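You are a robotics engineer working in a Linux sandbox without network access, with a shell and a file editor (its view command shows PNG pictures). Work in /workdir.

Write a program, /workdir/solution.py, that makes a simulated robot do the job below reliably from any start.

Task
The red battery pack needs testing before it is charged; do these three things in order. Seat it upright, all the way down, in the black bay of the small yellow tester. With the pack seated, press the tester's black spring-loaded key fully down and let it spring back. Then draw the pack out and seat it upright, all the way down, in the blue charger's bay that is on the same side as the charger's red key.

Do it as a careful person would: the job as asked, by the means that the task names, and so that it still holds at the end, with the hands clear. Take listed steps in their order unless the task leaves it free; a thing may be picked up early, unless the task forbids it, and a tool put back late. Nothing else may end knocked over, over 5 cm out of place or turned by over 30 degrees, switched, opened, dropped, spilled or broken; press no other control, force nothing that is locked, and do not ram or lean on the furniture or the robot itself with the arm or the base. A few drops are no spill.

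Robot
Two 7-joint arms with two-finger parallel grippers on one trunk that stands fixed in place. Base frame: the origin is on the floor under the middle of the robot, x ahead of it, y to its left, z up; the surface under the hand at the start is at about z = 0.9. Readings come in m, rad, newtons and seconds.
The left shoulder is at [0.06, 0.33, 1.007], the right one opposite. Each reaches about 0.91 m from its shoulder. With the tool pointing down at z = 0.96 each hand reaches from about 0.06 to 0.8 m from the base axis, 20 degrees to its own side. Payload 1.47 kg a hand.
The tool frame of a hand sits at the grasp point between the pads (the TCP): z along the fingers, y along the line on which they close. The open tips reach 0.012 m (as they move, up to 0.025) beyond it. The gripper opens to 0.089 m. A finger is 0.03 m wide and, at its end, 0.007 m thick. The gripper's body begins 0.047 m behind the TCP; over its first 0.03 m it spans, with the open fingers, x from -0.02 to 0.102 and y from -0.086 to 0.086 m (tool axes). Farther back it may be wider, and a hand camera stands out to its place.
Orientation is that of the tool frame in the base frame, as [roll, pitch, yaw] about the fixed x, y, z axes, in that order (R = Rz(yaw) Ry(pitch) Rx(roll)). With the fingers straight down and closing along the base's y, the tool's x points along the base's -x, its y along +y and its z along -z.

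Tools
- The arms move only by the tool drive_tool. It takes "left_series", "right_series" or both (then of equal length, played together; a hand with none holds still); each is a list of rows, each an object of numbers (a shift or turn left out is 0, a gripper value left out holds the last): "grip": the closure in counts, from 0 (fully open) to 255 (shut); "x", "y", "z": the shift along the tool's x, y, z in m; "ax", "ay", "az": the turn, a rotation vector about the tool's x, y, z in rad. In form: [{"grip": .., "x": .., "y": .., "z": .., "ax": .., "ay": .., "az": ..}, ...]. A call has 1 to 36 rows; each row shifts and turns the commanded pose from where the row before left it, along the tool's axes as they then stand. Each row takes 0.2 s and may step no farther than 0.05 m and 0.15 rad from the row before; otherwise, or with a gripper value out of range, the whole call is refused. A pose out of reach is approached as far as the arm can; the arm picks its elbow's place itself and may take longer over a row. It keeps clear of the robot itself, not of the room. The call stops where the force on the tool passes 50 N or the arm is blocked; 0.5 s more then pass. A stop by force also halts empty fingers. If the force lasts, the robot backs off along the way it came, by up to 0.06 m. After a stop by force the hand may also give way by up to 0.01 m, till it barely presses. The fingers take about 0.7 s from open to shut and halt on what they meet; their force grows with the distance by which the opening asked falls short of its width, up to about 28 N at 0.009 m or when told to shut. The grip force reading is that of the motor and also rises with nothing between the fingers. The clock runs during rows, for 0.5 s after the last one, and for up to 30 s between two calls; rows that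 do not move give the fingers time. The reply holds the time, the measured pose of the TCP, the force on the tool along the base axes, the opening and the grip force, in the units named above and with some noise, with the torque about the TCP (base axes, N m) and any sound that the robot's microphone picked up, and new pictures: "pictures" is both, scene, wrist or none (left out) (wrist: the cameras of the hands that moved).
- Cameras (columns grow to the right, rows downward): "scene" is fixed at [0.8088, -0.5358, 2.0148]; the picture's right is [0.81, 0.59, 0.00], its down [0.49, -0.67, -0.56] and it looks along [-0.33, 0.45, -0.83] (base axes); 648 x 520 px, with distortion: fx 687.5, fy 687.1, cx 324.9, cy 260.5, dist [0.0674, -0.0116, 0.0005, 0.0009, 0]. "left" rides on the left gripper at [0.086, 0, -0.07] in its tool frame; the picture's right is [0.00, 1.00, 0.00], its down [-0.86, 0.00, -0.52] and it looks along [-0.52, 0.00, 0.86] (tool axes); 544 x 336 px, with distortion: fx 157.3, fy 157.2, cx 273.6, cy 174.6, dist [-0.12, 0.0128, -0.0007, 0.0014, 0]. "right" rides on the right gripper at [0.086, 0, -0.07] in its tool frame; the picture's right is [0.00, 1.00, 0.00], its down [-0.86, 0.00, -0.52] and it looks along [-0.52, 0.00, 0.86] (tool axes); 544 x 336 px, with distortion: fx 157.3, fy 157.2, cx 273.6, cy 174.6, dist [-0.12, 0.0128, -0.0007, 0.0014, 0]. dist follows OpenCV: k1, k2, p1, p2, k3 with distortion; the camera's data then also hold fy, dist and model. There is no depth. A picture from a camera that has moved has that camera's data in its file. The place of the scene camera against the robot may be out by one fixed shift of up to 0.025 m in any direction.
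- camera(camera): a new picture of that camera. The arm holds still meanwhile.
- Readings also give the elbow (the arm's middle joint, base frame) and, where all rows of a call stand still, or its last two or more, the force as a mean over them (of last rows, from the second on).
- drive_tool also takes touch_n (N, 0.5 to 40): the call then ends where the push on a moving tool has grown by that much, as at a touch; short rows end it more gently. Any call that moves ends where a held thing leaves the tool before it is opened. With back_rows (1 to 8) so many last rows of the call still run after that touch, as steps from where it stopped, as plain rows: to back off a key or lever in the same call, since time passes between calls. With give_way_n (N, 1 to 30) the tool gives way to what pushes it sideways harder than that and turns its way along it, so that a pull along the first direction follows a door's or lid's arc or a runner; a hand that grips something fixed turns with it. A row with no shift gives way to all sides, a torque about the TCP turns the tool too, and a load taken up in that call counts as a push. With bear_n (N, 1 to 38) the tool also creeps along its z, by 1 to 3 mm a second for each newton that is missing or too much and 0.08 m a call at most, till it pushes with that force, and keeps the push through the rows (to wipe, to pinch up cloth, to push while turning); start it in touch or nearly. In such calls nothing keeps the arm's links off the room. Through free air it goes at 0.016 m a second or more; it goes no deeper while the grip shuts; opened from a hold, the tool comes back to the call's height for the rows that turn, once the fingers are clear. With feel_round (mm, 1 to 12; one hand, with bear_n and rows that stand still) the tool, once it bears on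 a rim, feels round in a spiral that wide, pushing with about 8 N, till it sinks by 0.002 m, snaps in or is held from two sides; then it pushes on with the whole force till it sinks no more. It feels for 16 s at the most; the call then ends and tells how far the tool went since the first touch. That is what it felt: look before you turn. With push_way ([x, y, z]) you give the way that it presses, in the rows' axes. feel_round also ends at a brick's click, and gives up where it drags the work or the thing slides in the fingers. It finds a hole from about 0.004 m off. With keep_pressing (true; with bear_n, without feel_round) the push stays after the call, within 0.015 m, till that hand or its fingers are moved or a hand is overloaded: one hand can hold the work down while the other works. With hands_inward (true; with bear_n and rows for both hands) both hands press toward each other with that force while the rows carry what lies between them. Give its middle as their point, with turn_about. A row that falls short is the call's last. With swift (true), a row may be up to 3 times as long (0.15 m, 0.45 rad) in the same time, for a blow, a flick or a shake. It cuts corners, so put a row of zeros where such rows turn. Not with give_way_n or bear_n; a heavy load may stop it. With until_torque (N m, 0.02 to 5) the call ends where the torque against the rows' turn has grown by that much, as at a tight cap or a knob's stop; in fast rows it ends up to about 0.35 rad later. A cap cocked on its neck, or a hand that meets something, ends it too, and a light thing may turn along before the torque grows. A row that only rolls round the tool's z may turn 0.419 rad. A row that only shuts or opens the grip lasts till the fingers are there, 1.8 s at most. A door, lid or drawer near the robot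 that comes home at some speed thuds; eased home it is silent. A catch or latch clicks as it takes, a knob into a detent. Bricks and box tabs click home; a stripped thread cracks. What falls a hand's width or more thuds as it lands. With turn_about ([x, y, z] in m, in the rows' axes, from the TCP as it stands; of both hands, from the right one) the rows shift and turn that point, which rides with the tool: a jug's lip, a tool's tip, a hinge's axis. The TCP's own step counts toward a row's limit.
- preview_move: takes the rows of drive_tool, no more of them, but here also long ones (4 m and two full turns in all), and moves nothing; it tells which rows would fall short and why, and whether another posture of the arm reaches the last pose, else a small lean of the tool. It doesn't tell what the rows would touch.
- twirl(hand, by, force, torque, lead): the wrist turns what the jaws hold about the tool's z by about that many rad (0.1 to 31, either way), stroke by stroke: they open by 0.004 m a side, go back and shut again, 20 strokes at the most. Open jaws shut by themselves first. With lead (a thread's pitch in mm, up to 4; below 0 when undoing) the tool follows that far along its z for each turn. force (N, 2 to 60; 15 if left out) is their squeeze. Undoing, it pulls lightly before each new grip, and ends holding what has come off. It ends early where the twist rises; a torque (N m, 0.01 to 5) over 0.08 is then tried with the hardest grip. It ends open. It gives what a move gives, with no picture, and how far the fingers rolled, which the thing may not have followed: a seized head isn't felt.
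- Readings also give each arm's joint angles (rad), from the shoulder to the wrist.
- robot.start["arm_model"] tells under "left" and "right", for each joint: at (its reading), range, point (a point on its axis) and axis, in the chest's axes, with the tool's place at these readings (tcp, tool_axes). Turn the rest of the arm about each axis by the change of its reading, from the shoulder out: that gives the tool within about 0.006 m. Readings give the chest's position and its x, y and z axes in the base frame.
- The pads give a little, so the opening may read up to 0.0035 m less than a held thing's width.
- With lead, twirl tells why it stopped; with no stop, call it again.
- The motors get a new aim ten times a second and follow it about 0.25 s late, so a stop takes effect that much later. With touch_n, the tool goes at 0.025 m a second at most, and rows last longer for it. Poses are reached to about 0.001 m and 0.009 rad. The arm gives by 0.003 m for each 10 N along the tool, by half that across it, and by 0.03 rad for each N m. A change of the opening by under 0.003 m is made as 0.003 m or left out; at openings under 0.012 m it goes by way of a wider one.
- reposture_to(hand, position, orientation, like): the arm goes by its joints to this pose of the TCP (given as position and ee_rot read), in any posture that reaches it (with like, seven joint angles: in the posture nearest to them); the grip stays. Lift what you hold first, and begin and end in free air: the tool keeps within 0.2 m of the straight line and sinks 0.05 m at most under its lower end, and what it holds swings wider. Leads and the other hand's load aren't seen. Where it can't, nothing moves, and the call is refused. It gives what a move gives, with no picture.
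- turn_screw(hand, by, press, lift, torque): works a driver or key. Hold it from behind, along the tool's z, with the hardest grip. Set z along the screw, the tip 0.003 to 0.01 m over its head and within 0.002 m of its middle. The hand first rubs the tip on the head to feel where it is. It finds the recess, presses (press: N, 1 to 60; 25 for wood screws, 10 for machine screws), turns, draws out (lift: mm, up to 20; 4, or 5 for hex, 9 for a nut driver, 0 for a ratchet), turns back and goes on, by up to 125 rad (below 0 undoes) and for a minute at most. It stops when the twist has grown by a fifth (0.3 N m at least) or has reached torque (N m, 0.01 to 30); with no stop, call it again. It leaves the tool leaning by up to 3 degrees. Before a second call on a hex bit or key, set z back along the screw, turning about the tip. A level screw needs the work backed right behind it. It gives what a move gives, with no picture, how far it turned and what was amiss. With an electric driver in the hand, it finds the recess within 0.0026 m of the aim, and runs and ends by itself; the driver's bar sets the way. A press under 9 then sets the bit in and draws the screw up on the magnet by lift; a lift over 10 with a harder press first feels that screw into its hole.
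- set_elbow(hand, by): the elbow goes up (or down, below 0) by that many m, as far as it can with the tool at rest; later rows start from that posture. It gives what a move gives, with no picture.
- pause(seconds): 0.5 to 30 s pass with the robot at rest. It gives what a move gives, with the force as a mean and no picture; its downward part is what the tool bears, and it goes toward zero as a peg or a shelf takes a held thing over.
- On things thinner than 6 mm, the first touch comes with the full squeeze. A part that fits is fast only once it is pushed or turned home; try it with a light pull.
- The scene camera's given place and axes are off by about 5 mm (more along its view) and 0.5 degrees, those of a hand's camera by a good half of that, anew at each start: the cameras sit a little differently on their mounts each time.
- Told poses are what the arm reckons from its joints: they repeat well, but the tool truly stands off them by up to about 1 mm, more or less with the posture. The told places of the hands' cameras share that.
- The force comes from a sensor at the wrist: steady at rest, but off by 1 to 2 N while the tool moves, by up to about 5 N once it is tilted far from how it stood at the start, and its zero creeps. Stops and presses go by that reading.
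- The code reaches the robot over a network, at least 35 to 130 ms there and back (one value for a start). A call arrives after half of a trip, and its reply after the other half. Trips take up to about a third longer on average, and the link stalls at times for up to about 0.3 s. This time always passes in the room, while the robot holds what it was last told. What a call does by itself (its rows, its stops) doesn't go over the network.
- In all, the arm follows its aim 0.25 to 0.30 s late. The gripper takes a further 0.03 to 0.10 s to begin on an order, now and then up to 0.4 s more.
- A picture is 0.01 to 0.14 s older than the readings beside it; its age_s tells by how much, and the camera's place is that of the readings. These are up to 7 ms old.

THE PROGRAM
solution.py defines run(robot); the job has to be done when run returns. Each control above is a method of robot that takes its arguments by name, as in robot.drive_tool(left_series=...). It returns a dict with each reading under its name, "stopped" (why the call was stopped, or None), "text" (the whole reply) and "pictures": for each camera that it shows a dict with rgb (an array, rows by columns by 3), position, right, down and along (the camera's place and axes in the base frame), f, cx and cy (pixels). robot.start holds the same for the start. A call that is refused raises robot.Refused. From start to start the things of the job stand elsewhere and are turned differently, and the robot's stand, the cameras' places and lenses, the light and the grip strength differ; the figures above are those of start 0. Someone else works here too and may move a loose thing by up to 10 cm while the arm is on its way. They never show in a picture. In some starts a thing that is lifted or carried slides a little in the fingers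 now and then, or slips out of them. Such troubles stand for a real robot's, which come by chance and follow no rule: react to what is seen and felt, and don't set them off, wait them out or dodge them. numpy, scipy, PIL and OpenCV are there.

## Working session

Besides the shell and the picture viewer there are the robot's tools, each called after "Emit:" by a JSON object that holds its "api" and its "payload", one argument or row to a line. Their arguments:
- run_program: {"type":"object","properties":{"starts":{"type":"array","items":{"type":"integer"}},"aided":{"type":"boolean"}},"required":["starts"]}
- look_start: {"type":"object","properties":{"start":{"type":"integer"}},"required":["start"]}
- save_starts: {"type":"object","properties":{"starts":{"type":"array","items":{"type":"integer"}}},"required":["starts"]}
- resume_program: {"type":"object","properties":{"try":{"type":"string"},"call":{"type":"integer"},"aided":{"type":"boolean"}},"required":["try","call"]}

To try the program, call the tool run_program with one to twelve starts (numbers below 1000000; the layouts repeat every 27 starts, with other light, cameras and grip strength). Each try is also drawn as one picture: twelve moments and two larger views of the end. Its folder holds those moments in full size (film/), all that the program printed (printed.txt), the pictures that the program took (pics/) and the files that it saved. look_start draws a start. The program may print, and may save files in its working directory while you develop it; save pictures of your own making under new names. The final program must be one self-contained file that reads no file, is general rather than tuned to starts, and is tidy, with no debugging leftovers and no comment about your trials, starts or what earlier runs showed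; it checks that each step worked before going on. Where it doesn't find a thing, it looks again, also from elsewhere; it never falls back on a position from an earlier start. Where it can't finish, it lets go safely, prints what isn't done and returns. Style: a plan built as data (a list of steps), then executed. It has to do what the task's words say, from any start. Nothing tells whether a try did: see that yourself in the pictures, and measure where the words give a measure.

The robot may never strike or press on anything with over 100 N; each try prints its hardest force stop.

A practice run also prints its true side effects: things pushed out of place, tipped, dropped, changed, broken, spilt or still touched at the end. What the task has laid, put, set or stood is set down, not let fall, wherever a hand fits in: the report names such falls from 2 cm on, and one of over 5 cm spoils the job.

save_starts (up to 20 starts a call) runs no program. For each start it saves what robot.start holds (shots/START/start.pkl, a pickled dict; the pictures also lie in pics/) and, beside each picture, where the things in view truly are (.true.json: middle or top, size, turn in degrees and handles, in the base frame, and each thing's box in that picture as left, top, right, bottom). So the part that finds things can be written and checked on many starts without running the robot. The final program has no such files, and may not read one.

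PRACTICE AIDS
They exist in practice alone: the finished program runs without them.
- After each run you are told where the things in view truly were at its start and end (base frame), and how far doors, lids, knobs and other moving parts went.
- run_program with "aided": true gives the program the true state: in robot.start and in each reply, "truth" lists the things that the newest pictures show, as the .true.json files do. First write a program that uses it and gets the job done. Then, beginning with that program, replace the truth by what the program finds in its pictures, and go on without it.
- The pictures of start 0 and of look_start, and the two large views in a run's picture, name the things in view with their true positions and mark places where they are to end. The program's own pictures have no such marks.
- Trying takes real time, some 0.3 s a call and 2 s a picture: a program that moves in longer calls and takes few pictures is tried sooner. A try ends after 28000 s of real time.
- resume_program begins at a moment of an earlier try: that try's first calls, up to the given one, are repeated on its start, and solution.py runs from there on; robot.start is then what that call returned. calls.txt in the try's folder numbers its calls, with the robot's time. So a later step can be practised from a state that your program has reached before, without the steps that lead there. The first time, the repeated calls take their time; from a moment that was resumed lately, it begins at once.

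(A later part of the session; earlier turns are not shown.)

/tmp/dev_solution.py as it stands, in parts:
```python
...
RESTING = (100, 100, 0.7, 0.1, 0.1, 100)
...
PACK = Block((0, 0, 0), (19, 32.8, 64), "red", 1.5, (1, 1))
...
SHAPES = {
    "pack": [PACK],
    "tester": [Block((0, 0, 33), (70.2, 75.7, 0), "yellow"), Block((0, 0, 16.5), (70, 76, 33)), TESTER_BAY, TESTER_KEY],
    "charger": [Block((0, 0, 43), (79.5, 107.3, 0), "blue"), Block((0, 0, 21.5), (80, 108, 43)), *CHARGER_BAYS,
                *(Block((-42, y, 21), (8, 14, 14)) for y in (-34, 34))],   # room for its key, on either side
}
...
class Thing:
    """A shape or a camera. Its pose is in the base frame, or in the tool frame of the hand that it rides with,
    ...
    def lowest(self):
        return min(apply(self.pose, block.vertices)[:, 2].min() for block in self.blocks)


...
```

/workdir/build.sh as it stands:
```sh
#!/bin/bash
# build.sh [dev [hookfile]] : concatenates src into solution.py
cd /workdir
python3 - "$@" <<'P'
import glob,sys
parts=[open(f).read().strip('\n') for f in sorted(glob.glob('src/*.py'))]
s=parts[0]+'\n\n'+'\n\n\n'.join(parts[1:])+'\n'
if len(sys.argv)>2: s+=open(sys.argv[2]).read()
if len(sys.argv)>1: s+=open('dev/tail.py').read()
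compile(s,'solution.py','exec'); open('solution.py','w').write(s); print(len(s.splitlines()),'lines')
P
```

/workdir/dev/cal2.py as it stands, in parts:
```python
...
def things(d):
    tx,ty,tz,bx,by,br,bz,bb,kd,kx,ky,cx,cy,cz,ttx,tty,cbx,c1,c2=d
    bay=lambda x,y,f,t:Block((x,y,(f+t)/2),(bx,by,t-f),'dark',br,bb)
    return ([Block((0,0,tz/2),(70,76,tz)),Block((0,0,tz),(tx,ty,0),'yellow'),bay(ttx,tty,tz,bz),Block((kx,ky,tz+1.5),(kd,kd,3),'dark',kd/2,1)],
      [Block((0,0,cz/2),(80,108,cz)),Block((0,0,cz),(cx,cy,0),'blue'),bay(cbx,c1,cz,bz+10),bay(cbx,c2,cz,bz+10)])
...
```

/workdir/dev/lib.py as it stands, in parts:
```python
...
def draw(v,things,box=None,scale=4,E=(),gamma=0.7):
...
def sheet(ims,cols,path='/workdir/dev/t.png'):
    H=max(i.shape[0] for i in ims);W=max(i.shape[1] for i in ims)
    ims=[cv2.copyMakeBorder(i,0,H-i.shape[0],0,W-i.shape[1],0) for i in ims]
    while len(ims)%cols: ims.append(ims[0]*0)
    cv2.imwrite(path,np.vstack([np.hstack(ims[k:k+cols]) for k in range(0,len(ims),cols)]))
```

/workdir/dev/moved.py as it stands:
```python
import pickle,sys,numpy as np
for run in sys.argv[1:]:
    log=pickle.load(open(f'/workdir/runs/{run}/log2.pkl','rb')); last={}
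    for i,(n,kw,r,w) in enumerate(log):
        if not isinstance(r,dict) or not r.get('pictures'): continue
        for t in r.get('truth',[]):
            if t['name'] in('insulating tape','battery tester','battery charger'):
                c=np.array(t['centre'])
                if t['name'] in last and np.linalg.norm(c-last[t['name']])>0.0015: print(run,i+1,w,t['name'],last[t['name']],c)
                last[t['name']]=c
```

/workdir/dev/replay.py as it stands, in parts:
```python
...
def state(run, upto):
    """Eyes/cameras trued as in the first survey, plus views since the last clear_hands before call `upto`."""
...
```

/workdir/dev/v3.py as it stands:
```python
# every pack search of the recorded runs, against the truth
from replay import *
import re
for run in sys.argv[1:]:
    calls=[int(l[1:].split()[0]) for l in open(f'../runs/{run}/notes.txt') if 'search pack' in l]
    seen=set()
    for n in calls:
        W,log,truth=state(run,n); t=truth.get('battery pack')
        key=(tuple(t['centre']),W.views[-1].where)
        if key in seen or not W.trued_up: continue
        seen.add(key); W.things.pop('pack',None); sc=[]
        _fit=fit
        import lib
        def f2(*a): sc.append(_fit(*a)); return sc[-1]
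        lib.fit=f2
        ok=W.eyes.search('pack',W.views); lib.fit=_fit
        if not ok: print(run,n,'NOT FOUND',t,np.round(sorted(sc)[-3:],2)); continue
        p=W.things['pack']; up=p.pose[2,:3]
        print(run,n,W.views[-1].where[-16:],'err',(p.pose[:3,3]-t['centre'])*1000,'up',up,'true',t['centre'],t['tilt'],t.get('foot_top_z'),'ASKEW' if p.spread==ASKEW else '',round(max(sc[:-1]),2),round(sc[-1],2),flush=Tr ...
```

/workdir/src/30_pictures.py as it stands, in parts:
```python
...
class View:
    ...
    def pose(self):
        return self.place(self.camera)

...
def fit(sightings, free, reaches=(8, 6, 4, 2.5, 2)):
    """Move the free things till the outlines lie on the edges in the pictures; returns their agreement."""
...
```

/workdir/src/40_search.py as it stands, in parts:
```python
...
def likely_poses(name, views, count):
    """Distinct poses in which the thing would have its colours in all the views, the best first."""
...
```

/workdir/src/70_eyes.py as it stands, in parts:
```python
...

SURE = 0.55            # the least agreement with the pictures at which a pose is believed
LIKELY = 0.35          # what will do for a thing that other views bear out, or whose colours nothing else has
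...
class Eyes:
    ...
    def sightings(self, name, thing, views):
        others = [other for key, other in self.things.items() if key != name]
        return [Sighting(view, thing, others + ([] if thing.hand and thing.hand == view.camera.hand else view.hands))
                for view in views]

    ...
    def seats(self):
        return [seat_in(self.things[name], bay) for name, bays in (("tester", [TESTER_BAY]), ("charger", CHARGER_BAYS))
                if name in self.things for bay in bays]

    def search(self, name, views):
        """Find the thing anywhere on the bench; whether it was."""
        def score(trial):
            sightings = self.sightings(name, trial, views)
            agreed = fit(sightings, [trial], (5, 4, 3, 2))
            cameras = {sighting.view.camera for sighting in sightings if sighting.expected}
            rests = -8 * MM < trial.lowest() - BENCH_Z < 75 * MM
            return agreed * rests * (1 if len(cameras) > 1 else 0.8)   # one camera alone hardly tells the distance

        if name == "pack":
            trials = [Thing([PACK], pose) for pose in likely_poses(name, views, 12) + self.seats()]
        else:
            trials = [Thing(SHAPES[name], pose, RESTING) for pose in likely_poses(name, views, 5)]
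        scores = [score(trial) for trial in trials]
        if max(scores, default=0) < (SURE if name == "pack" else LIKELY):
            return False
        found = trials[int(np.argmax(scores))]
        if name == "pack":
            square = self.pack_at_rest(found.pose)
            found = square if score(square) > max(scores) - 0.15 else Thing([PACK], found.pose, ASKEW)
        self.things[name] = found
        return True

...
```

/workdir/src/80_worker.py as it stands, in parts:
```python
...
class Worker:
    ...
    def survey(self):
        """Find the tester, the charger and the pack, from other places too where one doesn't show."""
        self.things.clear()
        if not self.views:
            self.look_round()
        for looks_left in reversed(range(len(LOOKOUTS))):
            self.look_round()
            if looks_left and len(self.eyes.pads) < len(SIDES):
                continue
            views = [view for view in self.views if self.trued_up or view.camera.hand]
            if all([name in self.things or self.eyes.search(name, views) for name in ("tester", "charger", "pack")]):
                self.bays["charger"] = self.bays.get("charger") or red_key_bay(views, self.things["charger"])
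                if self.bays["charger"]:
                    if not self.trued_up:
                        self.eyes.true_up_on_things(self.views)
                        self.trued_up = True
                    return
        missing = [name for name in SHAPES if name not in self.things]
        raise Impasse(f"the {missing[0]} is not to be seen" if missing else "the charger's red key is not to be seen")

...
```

```bash
cd /workdir/dev; OMP_NUM_THREADS=1 python3 - <<'P'
from replay import *
W,log,truth=state('022_start297',120)
W.things.pop('pack'); V=W.views; print(truth['battery pack'])
for p in likely_poses('pack',V,12):
    t=Thing([PACK],p); S=W.eyes.sightings('pack',t,V); a=fit(S,[t],(5,4,3,2))
    print(p[:3,3],p[2,:3],'->',t.pose[:3,3],t.pose[2,:3],round(a,2),round(t.lowest(),3),[(int(s.expected),len(s.points)) for s in S])
W.eyes.search('pack',V); t=W.things['pack']
sheet([draw(v,[t],box=110,scale=4) for v in V],3)
P
cd ..; python3 dev/moved.py $(cd runs; ls -d 010* 011* 013* 016* 018* | while read r; do [ -f $r/log2.pkl ] && echo $r; done) 2>&1 | sed 's/seat>//; s/fetch>//' | cut -c1-150
```

```text
{'name': 'battery pack', 'centre': [0.299, -0.04, 0.91], 'size': [0.034, 0.02, 0.064], 'yaw': 90.0, 'tilt': 90, 'foot_top_z': [0.9, 0.92]}
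[ 0.3  -0.04  0.91] [-1.  0.  0.] -> [ 0.29 -0.03  0.89] [-0.99  0.08  0.15] 0.75 0.872 [(3, 0), (32, 32), (0, 0), (6, 3), (0, 0), (53, 53)]
[ 0.32 -0.05  0.93] [0.   0.5  0.87] -> [ 0.3  -0.03  0.89] [0.14 0.37 0.92] 0.53 0.852 [(0, 0), (35, 27), (0, 0), (8, 0), (0, 0), (40, 29)]
[0.58 0.47 0.92] [-0.87  0.    0.5 ] -> [0.58 0.51 0.9 ] [-0.87  0.01  0.49] 0.79 0.872 [(40, 40), (42, 38), (31, 31), (35, 35), (32, 31), (26, 26)]
[ 0.34 -0.06  0.96] [-0.5   0.    0.87] -> [ 0.31 -0.04  0.92] [-0.53  0.    0.85] 0.6 0.889 [(0, 0), (30, 25), (0, 0), (0, 0), (0, 0), (45, 32)]
[ 0.3  -0.04  0.91] [-1.  0.  0.] -> [ 0.29 -0.03  0.89] [-0.99 -0.08 -0.14] 0.75 0.872 [(2, 0), (33, 33), (0, 0), (7, 3), (0, 0), (54, 54)]
[ 0.32 -0.05  0.93] [0.   0.5  0.87] -> [ 0.3  -0.03  0.89] [0.13 0.36 0.92] 0.63 0.852 [(0, 0), (34, 33), (0, 0), (8, 0), (0, 0), (45, 39)]
[0.57 0.47 0.93] [0.   0.87 0.5 ] -> [0.58 0.48 0.92] [0.19 0.74 0.64] 0.61 0.888 [(39, 28), (47, 24), (33, 32), (37, 34), (50, 29), (26, 25)]
[ 0.33 -0.06  0.96] [0.   0.5  0.87] -> [ 0.29 -0.03  0.89] [0.13 0.27 0.95] 0.53 0.855 [(0, 0), (29, 22), (0, 0), (4, 0), (0, 0), (41, 29)]
[ 0.32 -0.05  0.93] [-0.5   0.    0.87] -> [ 0.29 -0.03  0.88] [-0.28  0.16  0.95] 0.51 0.849 [(5, 0), (32, 29), (0, 0), (7, 0), (0, 0), (42, 33)]
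[ 0.3  -0.06  0.93] [0.   0.5  0.87] -> [ 0.28 -0.03  0.89] [0.2  0.59 0.78] 0.51 0.857 [(3, 0), (20, 11), (0, 0), (0, 0), (0, 0), (43, 31)]
[ 0.35 -0.07  0.99] [-0.5   0.    0.87] -> [ 0.31 -0.04  0.94] [-0.49 -0.08  0.87] 0.57 0.904 [(0, 0), (28, 22), (0, 0), (0, 0), (0, 0), (44, 30)]
[0.57 0.5  0.91] [-1.  0.  0.] -> [0.57 0.52 0.91] [-0.99 -0.03  0.1 ] 0.56 0.894 [(59, 31), (48, 33), (43, 24), (52, 27), (58, 29), (29, 22)]
010_start17 90 insert>look>look_at_hold>look battery tester [0.565 0.05  0.929] [0.563 0.051 0.929]
010_start18 92 survey>look insulating tape [0.575 0.    0.909] [ 0.566 -0.004  0.909]
011_start16 38 insert>look_at_hold>look insulating tape [0.525 0.1   0.909] [0.512 0.112 0.909]
011_start18 139 insert>look_at_hold>look battery tester [0.665 0.    0.929] [0.661 0.    0.929]
011_start19 36 insert>look_at_hold>look insulating tape [0.525 0.1   0.909] [0.481 0.087 0.909]
013_start11 96 survey>look_round>look insulating tape [0.525 0.05  0.909] [0.513 0.054 0.909]
013_start20 38 insert>look_at_hold>look insulating tape [0.475 0.1   0.909] [0.464 0.091 0.909]
013_start9 91 take_for_seating>take>look_at_hold>look insulating tape [0.575 0.1   0.909] [0.493 0.067 0.909]
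016_start103 405 survey>look_round>look insulating tape [0.575 0.05  0.909] [0.577 0.05  0.909]
016_start5 84 survey>look_round>look insulating tape [0.575 0.1   0.909] [0.586 0.099 0.909]
```

View /workdir/dev/t.png

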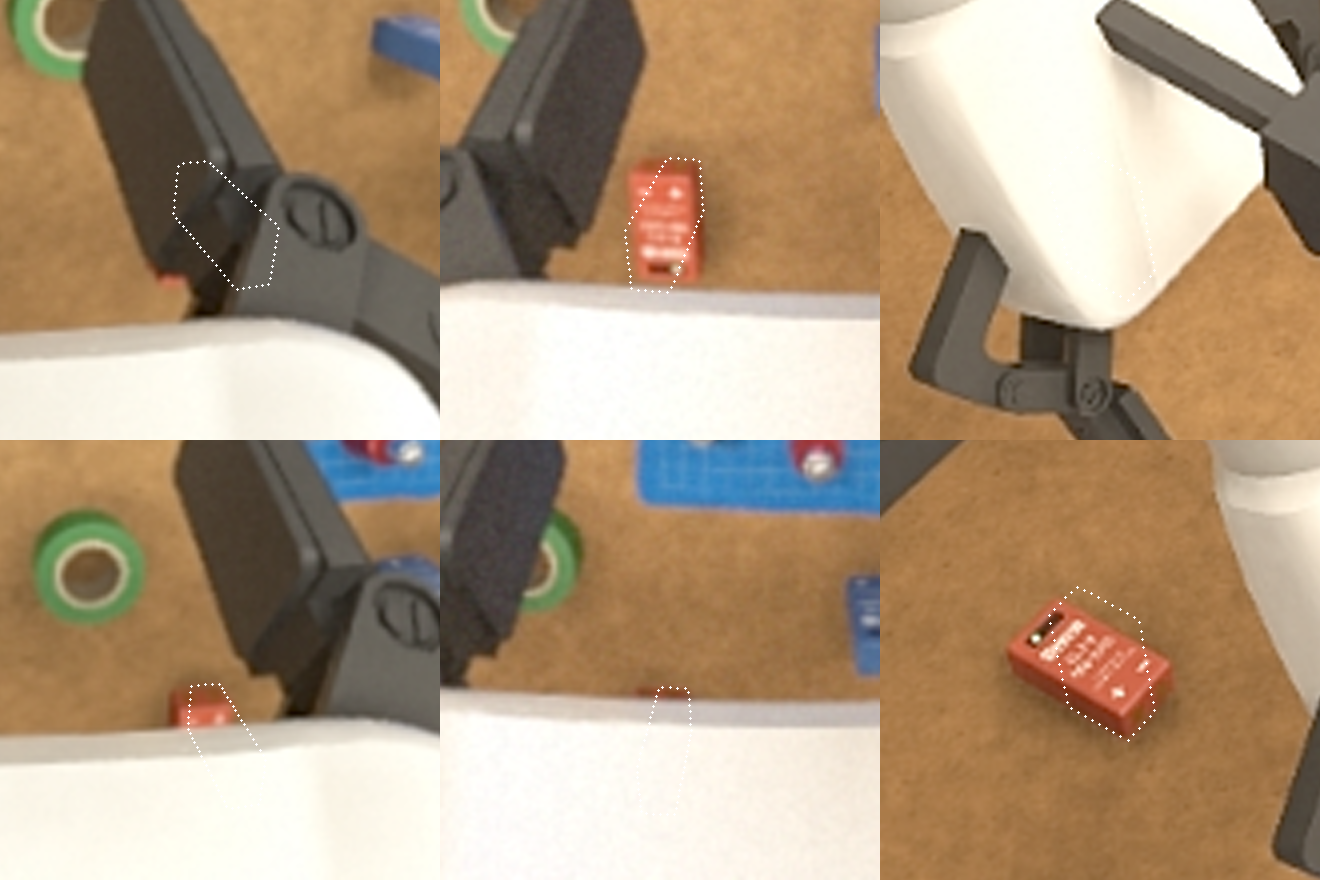

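```bash
cd /workdir; python3 - <<'P'
def sub(p,a,b):
    s=open(p).read(); assert s.count(a)==1,(p,a,s.count(a)); open(p,'w').write(s.replace(a,b))
E='src/70_eyes.py'
sub(E,'''    def search(self, name, views):
        """Find the thing anywhere on the bench; whether it was."""
''','''    def search(self, name, views, strict=False):
        """Find the thing anywhere on the bench; whether it was. If strict, a poor likeness of the pack won't do."""
''')
sub(E,'''            trials = [Thing([PACK], pose) for pose in likely_poses(name, views, 12) + self.seats()]
        else:
            trials = [Thing(SHAPES[name], pose, RESTING) for pose in likely_poses(name, views, 5)]
        scores = [score(trial) for trial in trials]
        if max(scores, default=0) < (SURE if name == "pack" else LIKELY):
''','''            poses, least = likely_poses(name, views, 12), CERTAIN if strict else SURE
            trials = [Thing([PACK], pose) for pose in poses + self.seats()] + list(map(self.pack_at_rest, poses[:5]))
        else:
            trials, least = [Thing(SHAPES[name], pose, RESTING) for pose in likely_poses(name, views, 5)], LIKELY
        scores = [score(trial) for trial in trials]
        if max(scores, default=0) < least:
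''')
sub(E,'SURE = 0.55 ','CERTAIN = 0.67         # an agreement with the pictures that other red things do not reach\nSURE = 0.55 ')
sub(E,'# the least agreement with the pictures at which a pose is believed','# the least at which a pose is believed')
W='src/80_worker.py'
sub(W,'''            if all([name in self.things or self.eyes.search(name, views) for name in ("tester", "charger", "pack")]):
''','''            if all([name in self.things or self.eyes.search(name, views, looks_left > 0)
                    for name in ("tester", "charger", "pack")]):
''')
P
awk 'length>120' src/*.py; cd dev; sed -i 's/round(max(sc\[:-1\]),2),round(sc\[-1\],2)/"S",round(max(sc[:-1]),2),round(sc[-1],2)/' v3.py
(OMP_NUM_THREADS=1 timeout 570 python3 v3.py 022_start297 022_start302 022_start305 018_start192 018_start198 018_start206 016_start2 > /tmp/a.txt 2>&1 &  OMP_NUM_THREADS=1 timeout 570 python3 v3.py 013_start11 016_start5 018_start203 013_start19 013_start20 013_start22 013_start4 013_start6 013_start9 > /tmp/b.txt 2>&1; wait); cat /tmp/a.txt /tmp/b.txt | sed 's/  */ /g' | python3 -c "
import sys,re
n=0
for l in sys.stdin:
    m=re.search(r'err \[([^\]]*)\]',l)
    if not m or max(abs(float(x)) for x in m.group(1).split())>3 or 'ASKEW' in l or float(l.split()[-2])<0.7: print(l.strip()[:190])
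    else: n+=1
print(n,'fine')"
```

```text
022_start302 178 >look_round>look err [ 1.29 2.3 -3.65] up [-1. -0. 0.] true [0.726, 0.189, 0.915] 96 [0.9, 0.931] S 0.75 0.59
018_start198 127 >look_round>look err [ 0.39 0.59 -0.84] up [-1. -0. -0.] true [0.693, 0.021, 0.912] 92 [0.9, 0.925] S 0.68 0.67
013_start11 105 >look_round>look err [-1.12 0.21 -1. ] up [-1. -0.06 -0. ] true [0.528, 0.062, 0.929] 90 [0.919, 0.939] ASKEW S 0.85 0.46
013_start11 112 >study_pack>look err [-0.99 0.26 -0.73] up [-1. -0.04 0. ] true [0.528, 0.062, 0.929] 90 [0.919, 0.939] ASKEW S 0.87 0.44
72 fine
```

```bash
cd /workdir; grep "DROP\|search pack\|take>grip\|release>grip\|click" runs/022_start305/notes.txt | sed 's/  */ /g; s/seat>//; s/fetch>//' | cut -c1-130; ./build.sh; python3 -m pyflakes solution.py 2>&1 | head; python3 - <<'P'
import ast,re,collections
s=open('/workdir/solution.py').read(); t=ast.parse(s)
names=collections.Counter(re.findall(r'[A-Za-z_]\w*',s))
print('used once:',[n.name for n in ast.walk(t) if isinstance(n,(ast.FunctionDef,ast.ClassDef)) and names[n.name]<2], [n.id for n in ast.walk(t) if isinstance(n,ast.Name) and isinstance(n.ctx,ast.Store) and names[n.id]<2])
print([l for l in s.splitlines() if len(l)>120 or re.search(r'\b(open\(|pickle|truth|debug|start \d|trial run)',l)])
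P
cp -r src src_bak_0010
```

```text
[11 19.6] search pack True [0.84 0.84 0.84] [418.3 69.1 931.8] -161.4 lean 0.0 ('TRUE', [0.419, 0.069, 0.932], -75.0, 0)
[24 41.6] take_for_seating>take>grip l [ 416.6 68.7 1064.7] F [0.0, -0.4, 0.1] w 0.0488 q7 1.145 e 1.3 
[33 53.7] take_for_seating>take>grip l [416.4 67.7 957.3] F [0.1, -0.4, 0.1] w 0.0341 q7 1.311 e 1.3 
[41 62.2] DROP {'seen': 1, 'last': 'insert>feel>move'}
[68 97.6] search pack True [0.89 0.88 0.88] [628.8 11.3 969.3] -1.2 lean 0.0 ('TRUE', [0.629, 0.011, 0.969], -90.0, 0)
[75 114.8] take_for_seating>take>grip l [ 626. 11.5 1063.8] F [0.1, -0.3, 0.2] w 0.0488 q7 0.763 e 1.27 
[82 124.3] take_for_seating>take>grip l [626.2 10.8 994.8] F [-0.1, -0.6, 0.2] w 0.0343 q7 0.808 e 1.26 
[95 142.0] insert>release>grip l [626.4 10.6 994.7] F [-0.1, -0.5, 0.3] w 0.0493 q7 0.833 e 1.26 
[105 155.7] press_key>press>move l [595.1 -22.5 963.9] F [0.2, -0.4, 1.9] w 0.0 q7 0.695 e 1.27 click stopped in row 8 (left hand)
[122 179.3] take_for_seating>take>grip r [ 624.5 11.6 1065. ] F [0.1, -0.1, 0.0] w 0.0488 q7 0.911 e 1.28 
[130 189.7] take_for_seating>take>grip r [625.2 11.4 993.1] F [-0.1, 0.1, -0.2] w 0.0341 q7 0.993 e 1.27 
[138 197.7] DROP {'seen': 3, 'last': 'insert>feel>move'}
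[164 231.6] search pack True [0.86 0.85 0.84] [776.4 -21. 979.3] 1.1 lean 0.0 ('TRUE', [0.777, -0.022, 0.979], -89.0, 0)
[173 250.7] take_for_seating>take>grip r [ 774.9 -21.5 1064.8] F [0.1, 0.3, -0.1] w 0.0488 q7 0.604 e 1.19 
[183 262.0] take_for_seating>take>grip r [ 774.2 -20.4 1004.7] F [-0.2, -0.3, 0.0] w 0.0341 q7 0.656 e 1.19 
[196 279.5] insert>release>grip r [ 776.9 -20.2 1004.7] F [0.2, 0.2, -0.4] w 0.0493 q7 0.623 e 1.18 
1325 lines
python3.13: No module named pyflakes
used once: [] []
[]
```

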